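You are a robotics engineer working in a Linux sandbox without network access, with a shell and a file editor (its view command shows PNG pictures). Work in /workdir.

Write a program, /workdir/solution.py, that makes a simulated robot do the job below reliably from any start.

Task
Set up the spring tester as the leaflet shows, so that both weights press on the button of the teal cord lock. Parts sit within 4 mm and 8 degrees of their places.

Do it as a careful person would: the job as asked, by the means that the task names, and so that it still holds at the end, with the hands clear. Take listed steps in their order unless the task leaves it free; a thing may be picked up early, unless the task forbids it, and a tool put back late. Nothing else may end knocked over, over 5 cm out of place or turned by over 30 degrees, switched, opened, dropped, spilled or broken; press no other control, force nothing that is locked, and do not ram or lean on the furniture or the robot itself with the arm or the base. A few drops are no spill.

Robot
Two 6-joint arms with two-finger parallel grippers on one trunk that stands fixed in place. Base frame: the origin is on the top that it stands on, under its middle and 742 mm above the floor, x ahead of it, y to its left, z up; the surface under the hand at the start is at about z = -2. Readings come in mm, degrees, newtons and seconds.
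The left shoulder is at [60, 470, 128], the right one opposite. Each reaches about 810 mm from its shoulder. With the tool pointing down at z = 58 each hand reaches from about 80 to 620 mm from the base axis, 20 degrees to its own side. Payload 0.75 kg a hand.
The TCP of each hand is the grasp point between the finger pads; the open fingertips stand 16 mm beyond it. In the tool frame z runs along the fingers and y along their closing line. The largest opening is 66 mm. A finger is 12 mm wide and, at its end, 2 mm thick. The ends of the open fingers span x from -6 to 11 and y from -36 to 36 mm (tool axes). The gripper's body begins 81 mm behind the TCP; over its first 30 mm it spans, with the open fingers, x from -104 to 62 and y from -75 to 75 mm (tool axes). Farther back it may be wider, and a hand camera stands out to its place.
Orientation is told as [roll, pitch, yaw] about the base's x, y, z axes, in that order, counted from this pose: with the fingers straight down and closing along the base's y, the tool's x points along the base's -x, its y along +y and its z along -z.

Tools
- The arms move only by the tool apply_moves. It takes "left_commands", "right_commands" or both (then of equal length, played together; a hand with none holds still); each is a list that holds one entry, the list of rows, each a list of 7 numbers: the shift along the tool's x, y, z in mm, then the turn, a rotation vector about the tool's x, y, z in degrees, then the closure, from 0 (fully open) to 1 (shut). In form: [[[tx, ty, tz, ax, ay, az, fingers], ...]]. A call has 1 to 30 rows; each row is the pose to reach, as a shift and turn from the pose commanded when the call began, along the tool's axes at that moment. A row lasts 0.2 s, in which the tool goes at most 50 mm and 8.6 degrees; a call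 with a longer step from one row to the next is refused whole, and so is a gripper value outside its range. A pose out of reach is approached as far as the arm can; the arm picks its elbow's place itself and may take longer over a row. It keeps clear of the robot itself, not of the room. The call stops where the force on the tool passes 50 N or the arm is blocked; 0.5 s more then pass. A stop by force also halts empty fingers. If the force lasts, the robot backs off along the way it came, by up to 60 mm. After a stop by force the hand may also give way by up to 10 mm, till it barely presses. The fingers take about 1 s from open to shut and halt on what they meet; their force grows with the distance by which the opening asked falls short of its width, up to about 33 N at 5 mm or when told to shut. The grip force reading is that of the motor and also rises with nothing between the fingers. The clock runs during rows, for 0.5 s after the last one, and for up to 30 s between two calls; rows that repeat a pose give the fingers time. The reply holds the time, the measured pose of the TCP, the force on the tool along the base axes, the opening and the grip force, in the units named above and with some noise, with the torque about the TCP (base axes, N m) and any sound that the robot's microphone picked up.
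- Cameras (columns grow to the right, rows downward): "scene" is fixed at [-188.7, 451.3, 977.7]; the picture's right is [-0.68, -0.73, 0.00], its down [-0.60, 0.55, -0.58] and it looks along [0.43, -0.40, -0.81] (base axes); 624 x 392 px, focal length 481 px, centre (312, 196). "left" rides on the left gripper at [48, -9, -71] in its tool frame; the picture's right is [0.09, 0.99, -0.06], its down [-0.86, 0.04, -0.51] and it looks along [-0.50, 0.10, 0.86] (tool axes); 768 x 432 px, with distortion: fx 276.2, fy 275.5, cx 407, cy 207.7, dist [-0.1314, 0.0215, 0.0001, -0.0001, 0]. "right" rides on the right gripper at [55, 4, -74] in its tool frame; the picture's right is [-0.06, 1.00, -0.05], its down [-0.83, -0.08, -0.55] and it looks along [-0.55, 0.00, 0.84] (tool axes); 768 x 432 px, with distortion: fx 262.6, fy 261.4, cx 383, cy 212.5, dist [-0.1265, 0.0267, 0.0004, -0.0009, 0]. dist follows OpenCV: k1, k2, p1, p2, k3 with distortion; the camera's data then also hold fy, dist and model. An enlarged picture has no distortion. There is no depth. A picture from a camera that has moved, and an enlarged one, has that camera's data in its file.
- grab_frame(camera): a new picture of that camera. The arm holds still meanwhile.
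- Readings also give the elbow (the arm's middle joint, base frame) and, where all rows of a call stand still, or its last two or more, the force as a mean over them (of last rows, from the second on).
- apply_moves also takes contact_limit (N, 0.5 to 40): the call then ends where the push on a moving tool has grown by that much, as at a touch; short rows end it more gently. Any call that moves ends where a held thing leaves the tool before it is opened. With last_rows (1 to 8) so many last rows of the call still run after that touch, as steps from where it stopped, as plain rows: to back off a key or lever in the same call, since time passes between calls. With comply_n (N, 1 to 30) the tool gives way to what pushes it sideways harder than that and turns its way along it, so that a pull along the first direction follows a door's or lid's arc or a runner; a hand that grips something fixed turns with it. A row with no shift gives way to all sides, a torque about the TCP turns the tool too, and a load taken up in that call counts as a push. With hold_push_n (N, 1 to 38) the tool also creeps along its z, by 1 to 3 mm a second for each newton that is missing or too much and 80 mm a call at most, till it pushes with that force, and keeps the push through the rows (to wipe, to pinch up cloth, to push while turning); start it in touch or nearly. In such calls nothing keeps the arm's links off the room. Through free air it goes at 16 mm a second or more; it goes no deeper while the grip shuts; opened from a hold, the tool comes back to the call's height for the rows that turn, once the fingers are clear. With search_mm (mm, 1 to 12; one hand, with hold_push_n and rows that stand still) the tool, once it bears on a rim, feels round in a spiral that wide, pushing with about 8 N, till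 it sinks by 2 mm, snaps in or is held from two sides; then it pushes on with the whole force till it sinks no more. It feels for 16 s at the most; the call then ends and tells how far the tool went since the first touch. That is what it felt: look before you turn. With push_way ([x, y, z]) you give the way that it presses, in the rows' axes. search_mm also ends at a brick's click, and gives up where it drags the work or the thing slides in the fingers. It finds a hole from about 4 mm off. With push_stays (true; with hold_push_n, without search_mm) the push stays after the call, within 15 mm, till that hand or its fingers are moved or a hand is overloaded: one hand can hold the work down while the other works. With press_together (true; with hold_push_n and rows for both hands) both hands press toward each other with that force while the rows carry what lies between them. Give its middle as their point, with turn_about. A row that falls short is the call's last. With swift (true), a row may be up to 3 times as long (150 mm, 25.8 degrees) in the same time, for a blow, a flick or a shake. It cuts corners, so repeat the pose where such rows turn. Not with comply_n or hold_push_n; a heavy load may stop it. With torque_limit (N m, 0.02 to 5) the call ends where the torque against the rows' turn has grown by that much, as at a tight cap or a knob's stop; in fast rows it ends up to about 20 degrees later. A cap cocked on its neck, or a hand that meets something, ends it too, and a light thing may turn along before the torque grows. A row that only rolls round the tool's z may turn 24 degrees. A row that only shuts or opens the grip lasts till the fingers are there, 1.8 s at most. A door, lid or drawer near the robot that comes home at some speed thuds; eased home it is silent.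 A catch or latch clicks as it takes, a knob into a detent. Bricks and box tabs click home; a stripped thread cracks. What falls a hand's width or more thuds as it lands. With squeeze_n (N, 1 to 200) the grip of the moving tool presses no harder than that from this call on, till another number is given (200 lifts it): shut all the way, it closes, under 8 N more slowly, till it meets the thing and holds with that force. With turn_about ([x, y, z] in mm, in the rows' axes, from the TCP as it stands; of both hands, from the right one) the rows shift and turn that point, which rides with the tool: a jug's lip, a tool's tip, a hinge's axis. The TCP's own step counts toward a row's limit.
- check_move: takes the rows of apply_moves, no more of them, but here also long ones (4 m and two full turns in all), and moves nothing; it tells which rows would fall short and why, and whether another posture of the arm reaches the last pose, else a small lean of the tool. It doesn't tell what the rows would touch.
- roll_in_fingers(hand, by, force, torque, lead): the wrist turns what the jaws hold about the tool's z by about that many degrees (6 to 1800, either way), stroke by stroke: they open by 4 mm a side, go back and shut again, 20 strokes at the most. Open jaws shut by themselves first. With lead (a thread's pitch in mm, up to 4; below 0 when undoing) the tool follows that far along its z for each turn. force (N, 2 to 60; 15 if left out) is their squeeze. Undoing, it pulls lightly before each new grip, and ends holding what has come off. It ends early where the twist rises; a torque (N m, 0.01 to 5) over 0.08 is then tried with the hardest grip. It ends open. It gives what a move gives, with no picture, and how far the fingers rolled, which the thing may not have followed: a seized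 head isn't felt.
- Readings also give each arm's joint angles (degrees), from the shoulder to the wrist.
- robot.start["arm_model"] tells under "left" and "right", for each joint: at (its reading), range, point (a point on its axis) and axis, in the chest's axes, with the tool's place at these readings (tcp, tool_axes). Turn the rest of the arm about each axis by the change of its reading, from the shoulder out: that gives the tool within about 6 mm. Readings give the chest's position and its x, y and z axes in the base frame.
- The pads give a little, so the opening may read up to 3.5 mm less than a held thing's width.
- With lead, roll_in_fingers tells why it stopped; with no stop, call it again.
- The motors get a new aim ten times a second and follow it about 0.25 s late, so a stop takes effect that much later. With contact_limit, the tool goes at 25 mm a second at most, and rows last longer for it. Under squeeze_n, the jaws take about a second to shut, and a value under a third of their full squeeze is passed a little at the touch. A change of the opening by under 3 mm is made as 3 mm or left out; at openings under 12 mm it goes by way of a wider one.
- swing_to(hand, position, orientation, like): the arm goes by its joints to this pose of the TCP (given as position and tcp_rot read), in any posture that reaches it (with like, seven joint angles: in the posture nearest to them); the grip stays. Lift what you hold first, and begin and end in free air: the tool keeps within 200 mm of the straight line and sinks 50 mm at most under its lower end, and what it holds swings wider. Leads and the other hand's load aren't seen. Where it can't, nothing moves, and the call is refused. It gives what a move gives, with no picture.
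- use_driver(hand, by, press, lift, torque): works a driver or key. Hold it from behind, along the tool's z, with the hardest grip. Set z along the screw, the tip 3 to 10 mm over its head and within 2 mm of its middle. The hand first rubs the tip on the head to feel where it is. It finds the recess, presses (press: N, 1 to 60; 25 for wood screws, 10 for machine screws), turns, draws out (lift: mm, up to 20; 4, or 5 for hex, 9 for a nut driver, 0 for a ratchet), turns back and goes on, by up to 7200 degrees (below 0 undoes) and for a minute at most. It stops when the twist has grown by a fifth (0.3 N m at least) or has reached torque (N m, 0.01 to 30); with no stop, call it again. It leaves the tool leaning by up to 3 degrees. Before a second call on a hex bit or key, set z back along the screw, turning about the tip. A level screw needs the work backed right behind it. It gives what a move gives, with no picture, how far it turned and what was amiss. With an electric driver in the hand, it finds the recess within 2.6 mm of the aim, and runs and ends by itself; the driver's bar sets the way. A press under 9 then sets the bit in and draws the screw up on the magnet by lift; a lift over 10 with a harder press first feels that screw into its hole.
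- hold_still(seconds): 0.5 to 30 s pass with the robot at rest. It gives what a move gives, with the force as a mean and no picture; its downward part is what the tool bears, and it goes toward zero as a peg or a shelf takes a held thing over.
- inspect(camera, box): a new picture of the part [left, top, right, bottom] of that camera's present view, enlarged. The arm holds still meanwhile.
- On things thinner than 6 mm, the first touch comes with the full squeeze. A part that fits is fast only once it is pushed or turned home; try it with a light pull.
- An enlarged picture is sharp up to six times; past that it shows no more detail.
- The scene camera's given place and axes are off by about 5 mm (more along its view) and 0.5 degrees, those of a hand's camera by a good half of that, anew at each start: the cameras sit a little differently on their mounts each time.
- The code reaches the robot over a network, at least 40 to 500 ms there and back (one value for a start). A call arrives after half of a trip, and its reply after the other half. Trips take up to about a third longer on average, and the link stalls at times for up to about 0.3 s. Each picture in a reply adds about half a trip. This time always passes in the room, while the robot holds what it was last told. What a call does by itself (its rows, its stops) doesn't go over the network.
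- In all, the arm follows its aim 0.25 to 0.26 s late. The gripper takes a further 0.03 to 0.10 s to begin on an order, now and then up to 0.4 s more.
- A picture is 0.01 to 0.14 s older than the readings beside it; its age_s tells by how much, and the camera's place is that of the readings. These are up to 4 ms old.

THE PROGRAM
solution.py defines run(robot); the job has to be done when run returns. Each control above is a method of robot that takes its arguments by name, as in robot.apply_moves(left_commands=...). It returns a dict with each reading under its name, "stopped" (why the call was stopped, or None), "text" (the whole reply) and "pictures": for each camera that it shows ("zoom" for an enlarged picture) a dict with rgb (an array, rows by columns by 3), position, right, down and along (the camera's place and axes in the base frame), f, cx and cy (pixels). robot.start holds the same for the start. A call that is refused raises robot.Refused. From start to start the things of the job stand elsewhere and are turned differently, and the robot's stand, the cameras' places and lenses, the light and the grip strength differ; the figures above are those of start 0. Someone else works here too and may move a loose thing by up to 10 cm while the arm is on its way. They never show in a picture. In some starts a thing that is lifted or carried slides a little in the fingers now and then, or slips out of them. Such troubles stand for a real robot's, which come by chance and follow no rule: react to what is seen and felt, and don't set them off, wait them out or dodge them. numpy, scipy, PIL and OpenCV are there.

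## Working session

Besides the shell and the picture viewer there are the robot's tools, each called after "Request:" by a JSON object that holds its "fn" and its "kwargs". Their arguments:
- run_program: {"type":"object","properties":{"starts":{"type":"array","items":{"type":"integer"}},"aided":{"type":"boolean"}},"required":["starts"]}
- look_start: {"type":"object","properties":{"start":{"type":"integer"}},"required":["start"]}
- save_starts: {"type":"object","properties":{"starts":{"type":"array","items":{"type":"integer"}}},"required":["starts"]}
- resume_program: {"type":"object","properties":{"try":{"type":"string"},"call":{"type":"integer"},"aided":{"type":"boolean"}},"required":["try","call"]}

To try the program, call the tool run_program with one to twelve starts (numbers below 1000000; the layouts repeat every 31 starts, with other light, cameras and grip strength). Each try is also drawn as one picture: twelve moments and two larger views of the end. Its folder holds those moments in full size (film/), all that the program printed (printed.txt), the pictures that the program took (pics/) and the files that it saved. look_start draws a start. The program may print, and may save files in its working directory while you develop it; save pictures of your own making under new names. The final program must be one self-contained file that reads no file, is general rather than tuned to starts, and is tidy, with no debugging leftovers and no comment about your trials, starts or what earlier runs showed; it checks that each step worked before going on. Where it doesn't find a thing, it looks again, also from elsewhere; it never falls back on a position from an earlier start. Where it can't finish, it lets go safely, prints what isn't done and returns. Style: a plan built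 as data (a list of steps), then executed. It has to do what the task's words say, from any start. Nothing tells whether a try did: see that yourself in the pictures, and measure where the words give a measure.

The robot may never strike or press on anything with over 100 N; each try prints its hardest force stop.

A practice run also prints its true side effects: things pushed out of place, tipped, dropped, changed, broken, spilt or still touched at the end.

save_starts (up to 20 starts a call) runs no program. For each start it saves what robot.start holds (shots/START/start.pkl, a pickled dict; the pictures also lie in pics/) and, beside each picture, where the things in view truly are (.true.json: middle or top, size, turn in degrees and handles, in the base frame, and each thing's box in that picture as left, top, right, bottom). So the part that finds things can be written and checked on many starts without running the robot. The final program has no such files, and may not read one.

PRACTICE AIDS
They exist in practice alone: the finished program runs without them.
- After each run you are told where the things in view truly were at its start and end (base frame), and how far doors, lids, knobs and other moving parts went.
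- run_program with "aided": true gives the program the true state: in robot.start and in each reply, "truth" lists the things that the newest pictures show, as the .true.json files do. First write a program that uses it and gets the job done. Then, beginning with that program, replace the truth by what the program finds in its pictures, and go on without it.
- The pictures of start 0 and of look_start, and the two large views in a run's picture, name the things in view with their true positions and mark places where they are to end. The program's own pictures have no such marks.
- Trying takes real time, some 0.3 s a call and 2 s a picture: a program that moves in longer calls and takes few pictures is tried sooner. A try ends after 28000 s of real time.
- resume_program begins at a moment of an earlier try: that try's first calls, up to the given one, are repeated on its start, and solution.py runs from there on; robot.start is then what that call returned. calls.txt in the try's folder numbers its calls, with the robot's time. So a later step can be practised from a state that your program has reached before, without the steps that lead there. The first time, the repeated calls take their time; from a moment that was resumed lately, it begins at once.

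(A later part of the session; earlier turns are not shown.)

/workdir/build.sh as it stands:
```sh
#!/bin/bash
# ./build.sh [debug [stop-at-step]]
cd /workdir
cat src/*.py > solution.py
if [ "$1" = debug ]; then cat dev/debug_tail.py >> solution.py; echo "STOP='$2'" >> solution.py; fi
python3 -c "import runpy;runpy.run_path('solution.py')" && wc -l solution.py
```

Request:
{"fn": "run_program", "kwargs": {"starts": [2087,2153,2098,2086,2131,2103,2095,2080,2094,2102,2097,2078]}}

```text
start 2087: the program ran to its end; ended at 1064 s after 599 calls; force stops 0; side effects: none; picture: runs/058_start2087/film.png
truly, at the start (base frame, mm): tester base middle [310.0, 131.0, 6.0], turned -113.0 degrees; brass nest middle [129.0, 80.0, 5.0], turned -144.0 degrees; cord lock middle [411.0, 33.0, 2.0], turned 45.0 degrees; tester post middle [175.0, 297.0, 39.0], turned 25.0 degrees; tester post middle [210.0, 334.0, 39.0], turned 78.0 degrees; guide bridge middle [309.0, -41.0, 4.0], turned 76.0 degrees; push rod middle [233.0, -72.0, 42.0], turned -47.0 degrees; ring weight middle [403.0, -110.0, 6.0], turned -79.0 degrees; ring weight middle [47.0, -108.0, 6.0], turned 32.0 degrees; teal lock button middle [403.0, 25.0, 2.0], slid to -0.0 (shut 0.0, open 4.0); tester rack middle [223.0, 287.0, 8.0], turned -43.0 degrees; leaflet middle [589.0, 133.0, 129.0], turned -93.0 degrees; large lock barrel middle [175.0, -377.0, 22.0], turned -9.0 degrees; large lock barrel middle [206.0, -398.0, 22.0], turned -69.0 degrees
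truly, at the end (base frame, mm): tester base middle [309.0, 132.0, 6.0], turned -113.0 degrees; brass nest middle [310.0, 132.0, 17.0], turned -114.0 degrees; cord lock middle [309.0, 131.0, 24.0], turned -9.0 degrees; tester post middle [293.0, 93.0, 35.0], turned 135.0 degrees; tester post middle [326.0, 170.0, 35.0], turned 68.0 degrees; guide bridge middle [309.0, 132.0, 62.0], turned 67.0 degrees; push rod middle [310.0, 133.0, 83.0], turned -34.0 degrees; ring weight middle [310.0, 134.0, 106.0], turned -41.0 degrees; ring weight middle [309.0, 134.0, 88.0], turned 70.0 degrees; large lock barrel middle [238.0, -419.0, 22.0], turned -24.0 degrees; large lock barrel middle [206.0, -398.0, 22.0], turned -69.0 degrees; barrel rack middle [206.0, -398.0, 6.0], turned -34.0 degrees; leaflet middle [505.0, -569.0, 129.0], turned -45.0 degrees; tester rack middle [223.0, 286.0, 8.0], turned -43.0 degrees; teal lock button middle [309.0, 132.0, 34.0], slid to 1.2 (shut 0.0, open 4.0); button rack middle [249.0, -723.0, 6.0], turned -94.0 degrees
truly, parts that move: teal lock button slides from 0 (shut) to 4 (open) mm: -0 at the start, -0 to 1.2 on the way, 1.2 at the end
The spring tester is set up.

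start 2153: the program ran to its end; ended at 924 s after 482 calls; force stops 0; side effects: none; picture: runs/058_start2153/film.png
truly, at the start (base frame, mm): tester base middle [142.0, 212.0, -1.0], turned 163.0 degrees; brass nest middle [58.0, 273.0, -2.0], turned 68.0 degrees; cord lock middle [154.0, 67.0, -5.0], turned 168.0 degrees; tester post middle [288.0, 412.0, 32.0], turned 129.0 degrees; tester post middle [338.0, 408.0, 32.0], turned 7.0 degrees; guide bridge middle [223.0, -118.0, -3.0], turned 154.0 degrees; push rod middle [281.0, 131.0, 36.0], turned 142.0 degrees; ring weight middle [312.0, 258.0, -1.0], turned 161.0 degrees; ring weight middle [281.0, 4.0, -1.0], turned 163.0 degrees; teal lock button middle [165.0, 64.0, -5.0], slid to -0.0 (shut 0.0, open 4.0); leaflet middle [538.0, 110.0, 123.0], turned -95.0 degrees; tester rack middle [309.0, 368.0, 1.0], turned -94.0 degrees; large lock barrel middle [136.0, -278.0, 16.0], turned -92.0 degrees; large lock barrel middle [119.0, -312.0, 16.0], turned -152.0 degrees; barrel rack middle [119.0, -312.0, -1.0], turned -117.0 degrees; large lock barrel middle [102.0, -346.0, 16.0], turned -107.0 degrees
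truly, at the end (base frame, mm): tester base middle [142.0, 212.0, -1.0], turned 163.0 degrees; brass nest middle [142.0, 211.0, 10.0], turned 82.0 degrees; cord lock middle [142.0, 211.0, 18.0], turned -1.0 degrees; tester post middle [102.0, 224.0, 28.0], turned 72.0 degrees; tester post middle [183.0, 200.0, 28.0], turned -36.0 degrees; guide bridge middle [143.0, 212.0, 55.0], turned -17.0 degrees; push rod middle [143.0, 213.0, 76.0], turned 51.0 degrees; ring weight middle [143.0, 213.0, 81.0], turned 145.0 degrees; ring weight middle [143.0, 214.0, 99.0], turned 172.0 degrees; leaflet middle [375.0, -516.0, 123.0], turned -73.0 degrees; tester rack middle [310.0, 369.0, 1.0], turned -94.0 degrees; large lock barrel middle [119.0, -312.0, 16.0], turned -152.0 degrees; large lock barrel middle [102.0, -346.0, 16.0], turned -107.0 degrees; large lock barrel middle [136.0, -278.0, 16.0], turned -92.0 degrees; barrel rack middle [119.0, -312.0, -1.0], turned -117.0 degrees; teal lock button middle [142.0, 211.0, 28.0], slid to 1.2 (shut 0.0, open 4.0)
truly, parts that move: teal lock button slides from 0 (shut) to 4 (open) mm: -0 at the start, -0 to 1.2 on the way, 1.2 at the end
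The spring tester is set up.

start 2098: the program ran to its end; ended at 1004 s after 513 calls; force stops 0; side effects: none; picture: runs/058_start2098/film.png
truly, at the start (base frame, mm): tester base middle [369.0, 209.0, 2.0], turned -100.0 degrees; brass nest middle [203.0, 122.0, 1.0], turned 169.0 degrees; cord lock middle [214.0, 60.0, -1.0], turned 76.0 degrees; tester post middle [329.0, 414.0, 35.0], turned 38.0 degrees; tester post middle [370.0, 443.0, 35.0], turned -156.0 degrees; guide bridge middle [143.0, -3.0, 0.0], turned 172.0 degrees; push rod middle [335.0, 68.0, 39.0], turned -57.0 degrees; ring weight middle [266.0, 156.0, 2.0], turned 43.0 degrees; ring weight middle [282.0, -20.0, 2.0], turned 66.0 degrees; teal lock button middle [212.0, 49.0, -1.0], slid to -0.0 (shut 0.0, open 4.0); tester rack middle [374.0, 395.0, 4.0], turned -54.0 degrees; leaflet middle [575.0, 91.0, 126.0], turned -99.0 degrees; barrel rack middle [141.0, -278.0, 2.0], turned -103.0 degrees
truly, at the end (base frame, mm): tester base middle [369.0, 209.0, 2.0], turned -100.0 degrees; brass nest middle [369.0, 209.0, 13.0], turned -174.0 degrees; cord lock middle [369.0, 209.0, 21.0], turned 80.0 degrees; tester post middle [377.0, 250.0, 31.0], turned 22.0 degrees; tester post middle [362.0, 167.0, 31.0], turned -157.0 degrees; guide bridge middle [369.0, 209.0, 58.0], turned 80.0 degrees; push rod middle [369.0, 209.0, 80.0], turned -37.0 degrees; ring weight middle [369.0, 209.0, 84.0], turned 65.0 degrees; ring weight middle [368.0, 210.0, 102.0], turned 102.0 degrees; leaflet middle [454.0, -506.0, 126.0], turned -117.0 degrees; tester rack middle [374.0, 395.0, 4.0], turned -54.0 degrees; teal lock button middle [369.0, 209.0, 31.0], slid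 to 1.2 (shut 0.0, open 4.0); button rack middle [159.0, -624.0, 2.0], turned -102.0 degrees
truly, parts that move: teal lock button slides from 0 (shut) to 4 (open) mm: -0 at the start, -0 to 1.2 on the way, 1.2 at the end
The spring tester is set up.

start 2086: the program ran to its end; ended at 1094 s after 537 calls; force stops 0; side effects: none; picture: runs/058_start2086/film.png
truly, at the start (base frame, mm): tester base middle [254.0, -49.0, 6.0], turned -156.0 degrees; brass nest middle [125.0, -118.0, 5.0], turned 117.0 degrees; cord lock middle [375.0, -88.0, 2.0], turned 43.0 degrees; tester post middle [174.0, 247.0, 39.0], turned 41.0 degrees; tester post middle [224.0, 246.0, 39.0], turned 47.0 degrees; guide bridge middle [401.0, -150.0, 4.0], turned -7.0 degrees; push rod middle [412.0, 27.0, 42.0], turned 161.0 degrees; ring weight middle [316.0, -242.0, 6.0], turned 9.0 degrees; ring weight middle [378.0, -322.0, 6.0], turned 82.0 degrees; teal lock button middle [367.0, -96.0, 2.0], slid to -0.0 (shut 0.0, open 4.0); leaflet middle [568.0, 66.0, 129.0], turned -90.0 degrees; tester rack middle [198.0, 205.0, 8.0], turned -92.0 degrees; large lock barrel middle [283.0, -479.0, 22.0], turned -83.0 degrees; large lock barrel middle [272.0, -515.0, 22.0], turned -143.0 degrees; barrel rack middle [272.0, -515.0, 6.0], turned -108.0 degrees
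truly, at the end (base frame, mm): tester base middle [254.0, -49.0, 6.0], turned -156.0 degrees; brass nest middle [254.0, -49.0, 17.0], turned 113.0 degrees; cord lock middle [254.0, -49.0, 24.0], turned -82.0 degrees; tester post middle [216.0, -66.0, 35.0], turned 126.0 degrees; tester post middle [293.0, -31.0, 35.0], turned 42.0 degrees; guide bridge middle [255.0, -49.0, 62.0], turned 24.0 degrees; push rod middle [255.0, -49.0, 83.0], turned 139.0 degrees; ring weight middle [255.0, -49.0, 88.0], turned 33.0 degrees; ring weight middle [256.0, -50.0, 106.0], turned 122.0 degrees; large lock barrel middle [283.0, -479.0, 22.0], turned -83.0 degrees; large lock barrel middle [272.0, -515.0, 22.0], turned -143.0 degrees; large lock barrel middle [260.0, -551.0, 22.0], turned -98.0 degrees; barrel rack middle [272.0, -515.0, 6.0], turned -108.0 degrees; tester rack middle [198.0, 205.0, 8.0], turned -91.0 degrees
truly, parts that move: teal lock button slides from 0 (shut) to 4 (open) mm: -0 at the start, -0 to 1.2 on the way, 1.2 at the end
The spring tester is set up.

start 2131: the program ran to its end; ended at 1062 s after 563 calls; force stops 0; side effects: none; picture: runs/058_start2131/film.png
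truly, at the start (base frame, mm): tester base middle [327.0, 0.0, 2.0], turned 160.0 degrees; brass nest middle [228.0, -193.0, 1.0], turned 76.0 degrees; cord lock middle [255.0, 106.0, -2.0], turned -77.0 degrees; tester post middle [236.0, 262.0, 35.0], turned 125.0 degrees; tester post middle [284.0, 276.0, 35.0], turned -7.0 degrees; guide bridge middle [164.0, 0.0, 0.0], turned -160.0 degrees; push rod middle [82.0, 82.0, 39.0], turned 108.0 degrees; ring weight middle [230.0, 72.0, 2.0], turned 97.0 degrees; ring weight middle [432.0, -247.0, 2.0], turned 112.0 degrees; tester rack middle [272.0, 229.0, 4.0], turned -73.0 degrees; leaflet middle [538.0, 188.0, 126.0], turned -74.0 degrees; teal lock button middle [252.0, 117.0, -2.0], slid to -0.0 (shut 0.0, open 4.0); large lock barrel middle [309.0, -366.0, 19.0], turned -18.0 degrees; large lock barrel middle [337.0, -392.0, 19.0], turned -78.0 degrees; barrel rack middle [337.0, -392.0, 2.0], turned -43.0 degrees; large lock barrel middle [365.0, -418.0, 19.0], turned -33.0 degrees
truly, at the end (base frame, mm): tester base middle [327.0, 0.0, 2.0], turned 160.0 degrees; brass nest middle [327.0, 0.0, 13.0], turned 69.0 degrees; cord lock middle [327.0, 0.0, 21.0], turned -4.0 degrees; tester post middle [366.0, -15.0, 31.0], turned 87.0 degrees; tester post middle [287.0, 14.0, 31.0], turned -30.0 degrees; guide bridge middle [326.0, 0.0, 58.0], turned -20.0 degrees; push rod middle [326.0, 0.0, 80.0], turned 99.0 degrees; ring weight middle [325.0, 1.0, 84.0], turned 107.0 degrees; ring weight middle [325.0, 0.0, 102.0], turned 139.0 degrees; large lock barrel middle [337.0, -392.0, 19.0], turned -78.0 degrees; large lock barrel middle [365.0, -418.0, 19.0], turned -33.0 degrees; large lock barrel middle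 [309.0, -366.0, 19.0], turned -18.0 degrees; barrel rack middle [337.0, -392.0, 2.0], turned -43.0 degrees; tester rack middle [272.0, 229.0, 4.0], turned -74.0 degrees; leaflet middle [538.0, 188.0, 126.0], turned -74.0 degrees; leaflet middle [629.0, -551.0, 126.0], turned -52.0 degrees
truly, parts that move: teal lock button slides from 0 (shut) to 4 (open) mm: -0 at the start, -0 to 1.2 on the way, 1.2 at the end
The spring tester is set up.

start 2103: the program ran to its end; ended at 1180 s after 582 calls; force stops 0; side effects: none; picture: runs/058_start2103/film.png
truly, at the start (base frame, mm): tester base middle [359.0, 100.0, 3.0], turned -43.0 degrees; brass nest middle [339.0, -103.0, 2.0], turned -135.0 degrees; cord lock middle [259.0, 418.0, -1.0], turned -26.0 degrees; tester post middle [390.0, 311.0, 36.0], turned 116.0 degrees; tester post middle [439.0, 304.0, 36.0], turned -162.0 degrees; guide bridge middle [199.0, 3.0, 1.0], turned -128.0 degrees; push rod middle [128.0, 221.0, 40.0], turned 177.0 degrees; ring weight middle [120.0, -178.0, 3.0], turned 68.0 degrees; ring weight middle [401.0, -116.0, 3.0], turned -56.0 degrees; leaflet middle [461.0, -512.0, 127.0], turned -110.0 degrees; teal lock button middle [248.0, 423.0, -1.0], slid to -0.0 (shut 0.0, open 4.0); tester rack middle [408.0, 266.0, 5.0], turned -98.0 degrees; large lock barrel middle [188.0, -316.0, 20.0], turned -39.0 degrees; large lock barrel middle [163.0, -287.0, 20.0], turned -84.0 degrees; barrel rack middle [163.0, -287.0, 3.0], turned -49.0 degrees; large lock barrel middle [138.0, -259.0, 20.0], turned -24.0 degrees
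truly, at the end (base frame, mm): tester base middle [359.0, 100.0, 3.0], turned -43.0 degrees; brass nest middle [359.0, 99.0, 14.0], turned -122.0 degrees; cord lock middle [359.0, 99.0, 22.0], turned -59.0 degrees; tester post middle [390.0, 71.0, 32.0], turned 99.0 degrees; tester post middle [328.0, 128.0, 32.0], turned 162.0 degrees; guide bridge middle [359.0, 100.0, 59.0], turned -43.0 degrees; push rod middle [359.0, 101.0, 80.0], turned -165.0 degrees; ring weight middle [360.0, 101.0, 103.0], turned -9.0 degrees; ring weight middle [359.0, 101.0, 85.0], turned -11.0 degrees; leaflet middle [461.0, -512.0, 127.0], turned -110.0 degrees; large lock barrel middle [188.0, -316.0, 20.0], turned -39.0 degrees; tester rack middle [409.0, 266.0, 5.0], turned -98.0 degrees; large lock barrel middle [163.0, -287.0, 20.0], turned -84.0 degrees; barrel rack middle [163.0, -287.0, 3.0], turned -49.0 degrees; large lock barrel middle [138.0, -259.0, 20.0], turned -24.0 degrees; teal lock button middle [359.0, 99.0, 32.0], slid to 1.3 (shut 0.0, open 4.0)
truly, parts that move: teal lock button slides from 0 (shut) to 4 (open) mm: -0 at the start, -0 to 1.6 on the way, 1.3 at the end
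The spring tester is set up.

start 2095: the program ran to its end; ended at 1075 s after 548 calls; force stops 0; side effects: none; picture: runs/058_start2095/film.png
truly, at the start (base frame, mm): tester base middle [293.0, 40.0, 8.0], turned 49.0 degrees; brass nest middle [166.0, 59.0, 7.0], turned -74.0 degrees; cord lock middle [250.0, 188.0, 4.0], turned 30.0 degrees; tester post middle [331.0, 298.0, 41.0], turned -170.0 degrees; tester post middle [380.0, 307.0, 41.0], turned 126.0 degrees; guide bridge middle [378.0, -165.0, 6.0], turned 42.0 degrees; push rod middle [346.0, 402.0, 44.0], turned -46.0 degrees; ring weight middle [238.0, -151.0, 8.0], turned -28.0 degrees; ring weight middle [173.0, -226.0, 8.0], turned 101.0 degrees; teal lock button middle [240.0, 183.0, 4.0], slid to -0.0 (shut 0.0, open 4.0); tester rack middle [363.0, 261.0, 10.0], turned -80.0 degrees; leaflet middle [579.0, 119.0, 131.0], turned -102.0 degrees; large lock barrel middle [232.0, -301.0, 24.0], turned -95.0 degrees; large lock barrel middle [214.0, -334.0, 24.0], turned -155.0 degrees; barrel rack middle [214.0, -334.0, 8.0], turned -120.0 degrees; large lock barrel middle [195.0, -367.0, 24.0], turned -110.0 degrees
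truly, at the end (base frame, mm): tester base middle [293.0, 40.0, 8.0], turned 49.0 degrees; brass nest middle [293.0, 40.0, 19.0], turned -82.0 degrees; cord lock middle [293.0, 40.0, 26.0], turned -159.0 degrees; tester post middle [320.0, 72.0, 37.0], turned 169.0 degrees; tester post middle [265.0, 8.0, 37.0], turned 90.0 degrees; guide bridge middle [293.0, 40.0, 64.0], turned 49.0 degrees; push rod middle [292.0, 40.0, 85.0], turned -101.0 degrees; ring weight middle [291.0, 40.0, 90.0], turned -23.0 degrees; ring weight middle [291.0, 40.0, 108.0], turned 124.0 degrees; large lock barrel middle [195.0, -367.0, 24.0], turned -110.0 degrees; large lock barrel middle [214.0, -334.0, 24.0], turned -155.0 degrees; leaflet middle [478.0, -592.0, 131.0], turned -81.0 degrees; large lock barrel middle [232.0, -301.0, 24.0], turned -95.0 degrees; barrel rack middle [214.0, -334.0, 8.0], turned -120.0 degrees; tester rack middle [362.0, 262.0, 10.0], turned -80.0 degrees
truly, parts that move: teal lock button slides from 0 (shut) to 4 (open) mm: -0 at the start, -0 to 1.2 on the way, 1.2 at the end
The spring tester is set up.

start 2080: the program ran to its end; ended at 1143 s after 544 calls; force stops 0; side effects: none; picture: runs/058_start2080/film.png
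truly, at the start (base frame, mm): tester base middle [162.0, 150.0, 1.0], turned 31.0 degrees; brass nest middle [187.0, -9.0, 0.0], turned 154.0 degrees; cord lock middle [408.0, 285.0, -2.0], turned -40.0 degrees; tester post middle [284.0, 374.0, 34.0], turned -172.0 degrees; tester post middle [316.0, 335.0, 34.0], turned -42.0 degrees; guide bridge middle [281.0, 9.0, -1.0], turned -120.0 degrees; push rod middle [361.0, -50.0, 38.0], turned 13.0 degrees; ring weight middle [363.0, 140.0, 1.0], turned 1.0 degrees; ring weight middle [240.0, -158.0, 1.0], turned 88.0 degrees; leaflet middle [547.0, 4.0, 125.0], turned -102.0 degrees; tester rack middle [267.0, 328.0, 3.0], turned -141.0 degrees; teal lock button middle [399.0, 292.0, -2.0], slid to -0.0 (shut 0.0, open 4.0); large lock barrel middle [244.0, -307.0, 18.0], turned -121.0 degrees; large lock barrel middle [212.0, -328.0, 18.0], turned 179.0 degrees; barrel rack middle [212.0, -328.0, 1.0], turned -146.0 degrees; large lock barrel middle [181.0, -349.0, 18.0], turned -136.0 degrees
truly, at the end (base frame, mm): tester base middle [162.0, 150.0, 1.0], turned 31.0 degrees; brass nest middle [162.0, 150.0, 12.0], turned 155.0 degrees; cord lock middle [162.0, 150.0, 20.0], turned 3.0 degrees; tester post middle [198.0, 172.0, 30.0], turned 151.0 degrees; tester post middle [126.0, 128.0, 30.0], turned -95.0 degrees; guide bridge middle [162.0, 150.0, 57.0], turned -149.0 degrees; push rod middle [161.0, 151.0, 79.0], turned -25.0 degrees; ring weight middle [161.0, 151.0, 83.0], turned -13.0 degrees; ring weight middle [161.0, 151.0, 101.0], turned -123.0 degrees; leaflet middle [408.0, -554.0, 125.0], turned -118.0 degrees; large lock barrel middle [244.0, -307.0, 18.0], turned -121.0 degrees; tester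 rack middle [267.0, 328.0, 3.0], turned -140.0 degrees; large lock barrel middle [212.0, -328.0, 18.0], turned 179.0 degrees; large lock barrel middle [181.0, -349.0, 18.0], turned -136.0 degrees; barrel rack middle [212.0, -328.0, 1.0], turned -146.0 degrees; teal lock button middle [162.0, 150.0, 30.0], slid to 1.3 (shut 0.0, open 4.0)
truly, parts that move: teal lock button slides from 0 (shut) to 4 (open) mm: -0 at the start, -0 to 1.3 on the way, 1.3 at the end
The spring tester is set up.

start 2094: the program ran to its end; ended at 932 s after 491 calls; force stops 0; side effects: none; picture: runs/058_start2094/film.png
truly, at the start (base frame, mm): tester base middle [198.0, -39.0, 3.0], turned 130.0 degrees; brass nest middle [303.0, 31.0, 2.0], turned -12.0 degrees; cord lock middle [415.0, 22.0, -1.0], turned -110.0 degrees; tester post middle [251.0, 181.0, 36.0], turned -6.0 degrees; tester post middle [300.0, 170.0, 36.0], turned -61.0 degrees; guide bridge middle [236.0, -430.0, 1.0], turned 10.0 degrees; push rod middle [229.0, 251.0, 40.0], turned -96.0 degrees; ring weight middle [298.0, -265.0, 3.0], turned -107.0 degrees; ring weight middle [251.0, -196.0, 3.0], turned 62.0 degrees; tester rack middle [267.0, 134.0, 5.0], turned -102.0 degrees; teal lock button middle [419.0, 32.0, -1.0], slid to -0.0 (shut 0.0, open 4.0); leaflet middle [558.0, -166.0, 127.0], turned -97.0 degrees
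truly, at the end (base frame, mm): tester base middle [198.0, -39.0, 3.0], turned 130.0 degrees; brass nest middle [198.0, -39.0, 14.0], turned -36.0 degrees; cord lock middle [198.0, -39.0, 22.0], turned 99.0 degrees; tester post middle [171.0, -7.0, 32.0], turned -28.0 degrees; tester post middle [225.0, -71.0, 32.0], turned -83.0 degrees; guide bridge middle [198.0, -39.0, 59.0], turned 130.0 degrees; push rod middle [197.0, -39.0, 80.0], turned -113.0 degrees; ring weight middle [197.0, -40.0, 85.0], turned -76.0 degrees; ring weight middle [196.0, -40.0, 103.0], turned 87.0 degrees; large lock barrel middle [191.0, -520.0, 20.0], turned -108.0 degrees; large lock barrel middle [165.0, -548.0, 20.0], turned -168.0 degrees; barrel rack middle [165.0, -548.0, 3.0], turned -133.0 degrees; leaflet middle [394.0, -727.0, 127.0], turned -79.0 degrees; leaflet middle [558.0, -166.0, 127.0], turned -97.0 degrees; tester rack middle [267.0, 135.0, 5.0], turned -101.0 degrees
truly, parts that move: teal lock button slides from 0 (shut) to 4 (open) mm: -0 at the start, -0 to 1.3 on the way, 1.3 at the end
The spring tester is set up.

start 2102: the program ran to its end; ended at 1012 s after 523 calls; force stops 0; side effects: none; picture: runs/058_start2102/film.png
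truly, at the start (base frame, mm): tester base middle [204.0, -1.0, 7.0], turned -35.0 degrees; brass nest middle [66.0, -151.0, 6.0], turned -121.0 degrees; cord lock middle [359.0, -44.0, 3.0], turned -43.0 degrees; tester post middle [177.0, 286.0, 40.0], turned 0.0 degrees; tester post middle [224.0, 303.0, 40.0], turned 117.0 degrees; guide bridge middle [323.0, -226.0, 5.0], turned -119.0 degrees; push rod middle [177.0, 139.0, 43.0], turned -26.0 degrees; ring weight middle [44.0, -201.0, 7.0], turned 98.0 degrees; ring weight middle [296.0, 127.0, 7.0], turned -98.0 degrees; teal lock button middle [351.0, -37.0, 3.0], slid to -0.0 (shut 0.0, open 4.0); tester rack middle [215.0, 255.0, 9.0], turned -70.0 degrees; leaflet middle [543.0, 114.0, 130.0], turned -96.0 degrees; large lock barrel middle [286.0, -365.0, 23.0], turned -59.0 degrees
truly, at the end (base frame, mm): tester base middle [204.0, -1.0, 7.0], turned -35.0 degrees; brass nest middle [203.0, -1.0, 18.0], turned -137.0 degrees; cord lock middle [203.0, -1.0, 25.0], turned -19.0 degrees; tester post middle [238.0, -25.0, 36.0], turned 76.0 degrees; tester post middle [169.0, 23.0, 36.0], turned 101.0 degrees; guide bridge middle [204.0, 0.0, 63.0], turned -35.0 degrees; push rod middle [204.0, 1.0, 84.0], turned -35.0 degrees; ring weight middle [205.0, 1.0, 107.0], turned 82.0 degrees; ring weight middle [205.0, 1.0, 89.0], turned -117.0 degrees; large lock barrel middle [294.0, -441.0, 23.0], turned -74.0 degrees; large lock barrel middle [290.0, -403.0, 23.0], turned -119.0 degrees; large lock barrel middle [286.0, -365.0, 23.0], turned -59.0 degrees; barrel rack middle [290.0, -403.0, 7.0], turned -84.0 degrees; leaflet middle [550.0, -551.0, 130.0], turned -59.0 degrees; tester rack middle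 [215.0, 256.0, 9.0], turned -71.0 degrees; leaflet middle [543.0, 114.0, 130.0], turned -96.0 degrees
truly, parts that move: teal lock button slides from 0 (shut) to 4 (open) mm: -0 at the start, -0 to 1.2 on the way, 1.2 at the end
The spring tester is set up.

start 2097: the program ran to its end; ended at 927 s after 518 calls; force stops 0; side effects: none; picture: runs/058_start2097/film.png
truly, at the start (base frame, mm): tester base middle [310.0, 103.0, -1.0], turned -109.0 degrees; brass nest middle [149.0, 172.0, -2.0], turned 118.0 degrees; cord lock middle [417.0, -24.0, -4.0], turned -132.0 degrees; tester post middle [303.0, 355.0, 32.0], turned 173.0 degrees; tester post middle [353.0, 359.0, 32.0], turned 116.0 degrees; guide bridge middle [470.0, 221.0, -3.0], turned -78.0 degrees; push rod middle [359.0, 4.0, 36.0], turned 180.0 degrees; ring weight middle [119.0, 69.0, -1.0], turned -34.0 degrees; ring weight middle [306.0, -54.0, -1.0], turned -1.0 degrees; teal lock button middle [424.0, -15.0, -4.0], slid to -0.0 (shut 0.0, open 4.0); tester rack middle [331.0, 315.0, 1.0], turned -85.0 degrees; leaflet middle [606.0, -32.0, 123.0], turned -91.0 degrees; large lock barrel middle [183.0, -365.0, 16.0], turned -65.0 degrees; large lock barrel middle [216.0, -383.0, 16.0], turned -20.0 degrees; barrel rack middle [183.0, -365.0, -1.0], turned -30.0 degrees
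truly, at the end (base frame, mm): tester base middle [310.0, 103.0, -1.0], turned -109.0 degrees; brass nest middle [310.0, 103.0, 10.0], turned 114.0 degrees; cord lock middle [310.0, 103.0, 18.0], turned -29.0 degrees; tester post middle [297.0, 63.0, 28.0], turned 134.0 degrees; tester post middle [324.0, 143.0, 28.0], turned 93.0 degrees; guide bridge middle [311.0, 103.0, 55.0], turned -109.0 degrees; push rod middle [311.0, 102.0, 77.0], turned -169.0 degrees; ring weight middle [311.0, 102.0, 81.0], turned 9.0 degrees; ring weight middle [312.0, 102.0, 99.0], turned 10.0 degrees; large lock barrel middle [216.0, -383.0, 16.0], turned -20.0 degrees; tester rack middle [331.0, 315.0, 1.0], turned -85.0 degrees; barrel rack middle [183.0, -365.0, -1.0], turned -30.0 degrees; leaflet middle [540.0, -610.0, 123.0], turned -86.0 degrees; teal lock button middle [310.0, 103.0, 28.0], slid to 1.3 (shut 0.0, open 4.0)
truly, parts that move: teal lock button slides from 0 (shut) to 4 (open) mm: -0 at the start, -0 to 1.3 on the way, 1.3 at the end
The spring tester is set up.

start 2078: the program ran to its end; ended at 1229 s after 567 calls; force stops 0; side effects: none; picture: runs/058_start2078/film.png
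truly, at the start (base frame, mm): tester base middle [232.0, 82.0, 4.0], turned -88.0 degrees; brass nest middle [156.0, 240.0, 3.0], turned -152.0 degrees; cord lock middle [289.0, 91.0, 1.0], turned -42.0 degrees; tester post middle [275.0, 329.0, 37.0], turned -178.0 degrees; tester post middle [324.0, 320.0, 37.0], turned 37.0 degrees; guide bridge middle [362.0, 151.0, 2.0], turned -108.0 degrees; push rod middle [429.0, 281.0, 41.0], turned 118.0 degrees; ring weight middle [357.0, -87.0, 4.0], turned 7.0 degrees; ring weight middle [446.0, 79.0, 4.0], turned -110.0 degrees; teal lock button middle [280.0, 98.0, 1.0], slid to -0.0 (shut 0.0, open 4.0); tester rack middle [291.0, 283.0, 6.0], turned -101.0 degrees; leaflet middle [607.0, 73.0, 128.0], turned -94.0 degrees; large lock barrel middle [189.0, -300.0, 21.0], turned -94.0 degrees; large lock barrel middle [171.0, -334.0, 21.0], turned -154.0 degrees; barrel rack middle [171.0, -334.0, 4.0], turned -119.0 degrees; large lock barrel middle [153.0, -367.0, 21.0], turned -109.0 degrees
truly, at the end (base frame, mm): tester base middle [232.0, 82.0, 4.0], turned -88.0 degrees; brass nest middle [231.0, 82.0, 15.0], turned -148.0 degrees; cord lock middle [231.0, 82.0, 23.0], turned 97.0 degrees; tester post middle [234.0, 40.0, 33.0], turned 150.0 degrees; tester post middle [230.0, 124.0, 33.0], turned 5.0 degrees; guide bridge middle [232.0, 82.0, 60.0], turned -88.0 degrees; push rod middle [233.0, 83.0, 82.0], turned 77.0 degrees; ring weight middle [234.0, 83.0, 104.0], turned 24.0 degrees; ring weight middle [233.0, 83.0, 86.0], turned -136.0 degrees; leaflet middle [518.0, -529.0, 128.0], turned -96.0 degrees; tester rack middle [291.0, 282.0, 6.0], turned -100.0 degrees; large lock barrel middle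 [171.0, -334.0, 21.0], turned -154.0 degrees; large lock barrel middle [153.0, -367.0, 21.0], turned -109.0 degrees; large lock barrel middle [189.0, -300.0, 21.0], turned -94.0 degrees; barrel rack middle [171.0, -334.0, 4.0], turned -119.0 degrees; button rack middle [211.0, -696.0, 4.0], turned -97.0 degrees
truly, parts that move: teal lock button slides from 0 (shut) to 4 (open) mm: -0 at the start, -0 to 1.2 on the way, 1.2 at the end
push rod through the bridge: the left arm stopped: stopped in row 10 (left hand): the held thing left the tool; the commanded pose is now the measured one
The spring tester is set up.
```

```bash
cd /workdir; for d in runs/058_*; do echo "$d views $(sed -n '/STEP find/,/LEAFLETS/p' $d/debug.txt | grep -c ' go ') $(grep LEAFLETS $d/debug.txt | tr -d ' ' | sed 's/array//g')"; grep "TROUBLE\|!!\|SEEK" $d/debug.txt | cut -c1-170; done; sed -n '/STEP push/,/STEP first w/p' runs/058_start2078/debug.txt | grep -v "line\|settle" | cut -c1-150; ./build.sh; cmp solution.py dev/solution_v6.py; awk 'length>120' solution.py; python -m pyflakes solution.py 2>&1 | head; grep -n -i "truth\|open(\|pickle\|debug\|start [0-9]" solution.py
```

```text
runs/058_start2078 views 8 LEAFLETS[([513.,99.,-5.,0.,0.,-4.]),([420.,-522.,-5.,0.,0.,-6.])]
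   !! 421 stopped in row 10 (left hand): the held thing left the tool; the commanded pose is now the measured one []
  TROUBLE 421 the left arm stopped: stopped in row 10 (left hand): the held thing left the tool; the commanded pose is now the measured one
  SEEK push rod
runs/058_start2080 views 13 LEAFLETS[([456.,27.,-9.,0.,0.,-12.]),([321.,-516.,-9.,0.,0.,-28.])]
runs/058_start2086 views 11 LEAFLETS[([468.,60.,-2.,0.,0.,0.])]
  SEEK nest
runs/058_start2087 views 11 LEAFLETS[([501.,171.,-5.,0.,0.,-4.]),([441.,-636.,-5.,0.,0.,40.])]
runs/058_start2094 views 10 LEAFLETS[([471.,-162.,-6.,0.,0.,-8.]),([291.,-735.,-6.,0.,0.,-10.])]
runs/058_start2095 views 14 LEAFLETS[([486.,138.,-2.,0.,0.,-12.]),([381.,-612.,-2.,0.,0.,10.])]
runs/058_start2097 views 11 LEAFLETS[([513.,-30.,-9.,0.,0.,-2.]),([429.,-618.,-9.,0.,0.,-2.])]
runs/058_start2098 views 14 LEAFLETS[([369.,-468.,-7.,0.,0.,-28.]),([480.,105.,-7.,0.,0.,-8.])]
  SEEK bridge
runs/058_start2102 views 13 LEAFLETS[([456.,138.,-3.,0.,0.,-4.]),([471.,-606.,-3.,0.,0.,28.])]
  SEEK bridge
runs/058_start2103 views 12 LEAFLETS[([483.,132.,-5.,0.,0.,-8.]),([357.,-495.,-5.,0.,0.,-20.])]
runs/058_start2131 views 16 LEAFLETS[([453.,162.,-6.,0.,0.,14.]),([549.,-618.,-6.,0.,0.,36.])]
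  SEEK weight
runs/058_start2153 views 9 LEAFLETS[([441.,117.,-11.,0.,0.,-4.]),([282.,-546.,-11.,0.,0.,16.])]
  SEEK bridge
STEP push rod through the bridge call 411 t 942.1 cpu 240
  plan push rod left 0.2 lean 8.0 [-28. -67.  93.   2.  56.  25.] None 0.9 s
  go 413 left [426. 280. 125.] [-28. -70.  89.   2.  63.  24.] off [-0.9 -0.5 -0.9]
   sight 415 push rod True 0.8 [ 0.13 -0.38  0.43  0.08  0.11  0.02] at [425.9 281.1  42.7] z[-0. -0.  1.]
  plan push rod left 0.1 lean 7.0 [-28. -67.  92.   2.  57.  25.] None 0.9 s
   !! 421 stopped in row 10 (left hand): the held thing left the tool; the commanded pose is now the measured one []
  TROUBLE 421 the left arm stopped: stopped in row 10 (left hand): the held thing left the tool; the commanded pose is now the measured one
   sync 422 left [0.49 0.13 0.08] 1.099999999999909
  SEEK push rod
  go 426 left [318. 199. 270.] [-50. -82.  75.   8.  86. -21.] off [-0.5 -0.1  0.7]
   examine 429 push rod 0.06 at [238.4  81.9  88.8] z[-0.03 -0.01  1.  ]
   examine 430 push rod 0.07 at [225.4  77.  113.6] z[0.   0.02 1.  ]
   examine 431 push rod 0.78 at [425.5 280.5  42.2] z[-0.   -0.01  1.  ]
   examine 432 push rod 0.1 at [516.9 229.4  35.9] z[-0. -0.  1.]
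   examine 433 push rod 0.1 at [215.9 132.5  57.1] z[-0.03  0.01  1.  ]
   examine 434 push rod 0.09 at [498.4 -42.6  11.8] z[0.03 1.   0.05]
  plan push rod left 0.3 lean 8.0 [-32. -67.  92.  10.  57. -34.] None 0.9 s
  go 436 left [426. 280. 124.] [-32. -70.  88.  10.  64. -34.] off [-0.4  1.7 -1.4]
   sight 438 push rod True 0.81 [ 0.78 -0.75  0.44 -0.06 -0.07 -0.02] at [426.3 279.7  42.6] z[-0.   -0.01  1.  ]
  plan push rod left 0.1 lean 8.0 [-32. -67.  92.  10.  57. -34.] None 1.0 s
   grip 446 4 0.75 [-0.01  0.12 -0.09  0.09 -0.13 -0.01] 9.6 at [426.1 278.6  82.2] z[-0.01  0.    1.  ]
  go 447 left [231.  79. 172.] [-70. -69.  78.   9.  73. -30.] off [ 0.1 -0.5  0.7]
   sight 449 base True 0.8 [ 0.3   0.73 -0.03 -0.12  0.62 -0.03] at [230.8  80.1   4.5] z[0. 0. 1.]
   grip 450 4 0.75 [ 0.06 -0.03 -0.03 -0.02 -0.03  0.  ] 9.6 at [230.1  78.6 128.7] z[-0.01  0.    1.  ]
   sight 454 base True 0.78 [ 0.04 -0.3  -0.12 -0.03 -0.04 -0.04] at [230.8  79.8   4.4] z[0. 0. 1.]
   grip 455 4 0.76 [-0.01  0.02 -0.01 -0.01  0.03  0.  ] 9.6 at [230.8  80.6 117.8] z[0. 0. 1.]
   sight 474 base True 0.76 [ 0.02  0.18  0.14  0.18  0.21 -0.03] at [230.8  80.    4.5] z[ 0.01 -0.    1.  ]
   sight 475 push rod True 0.76 [ 0.37  0.17 -0.38 -0.51  0.22  0.  ] at [231.6  80.2  84.2] z[0.01 0.01 1.  ]
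STEP first weight onto the rod call 475 t 1058.7 cpu 256
1498 solution.py
python3.13: No module named pyflakes
```

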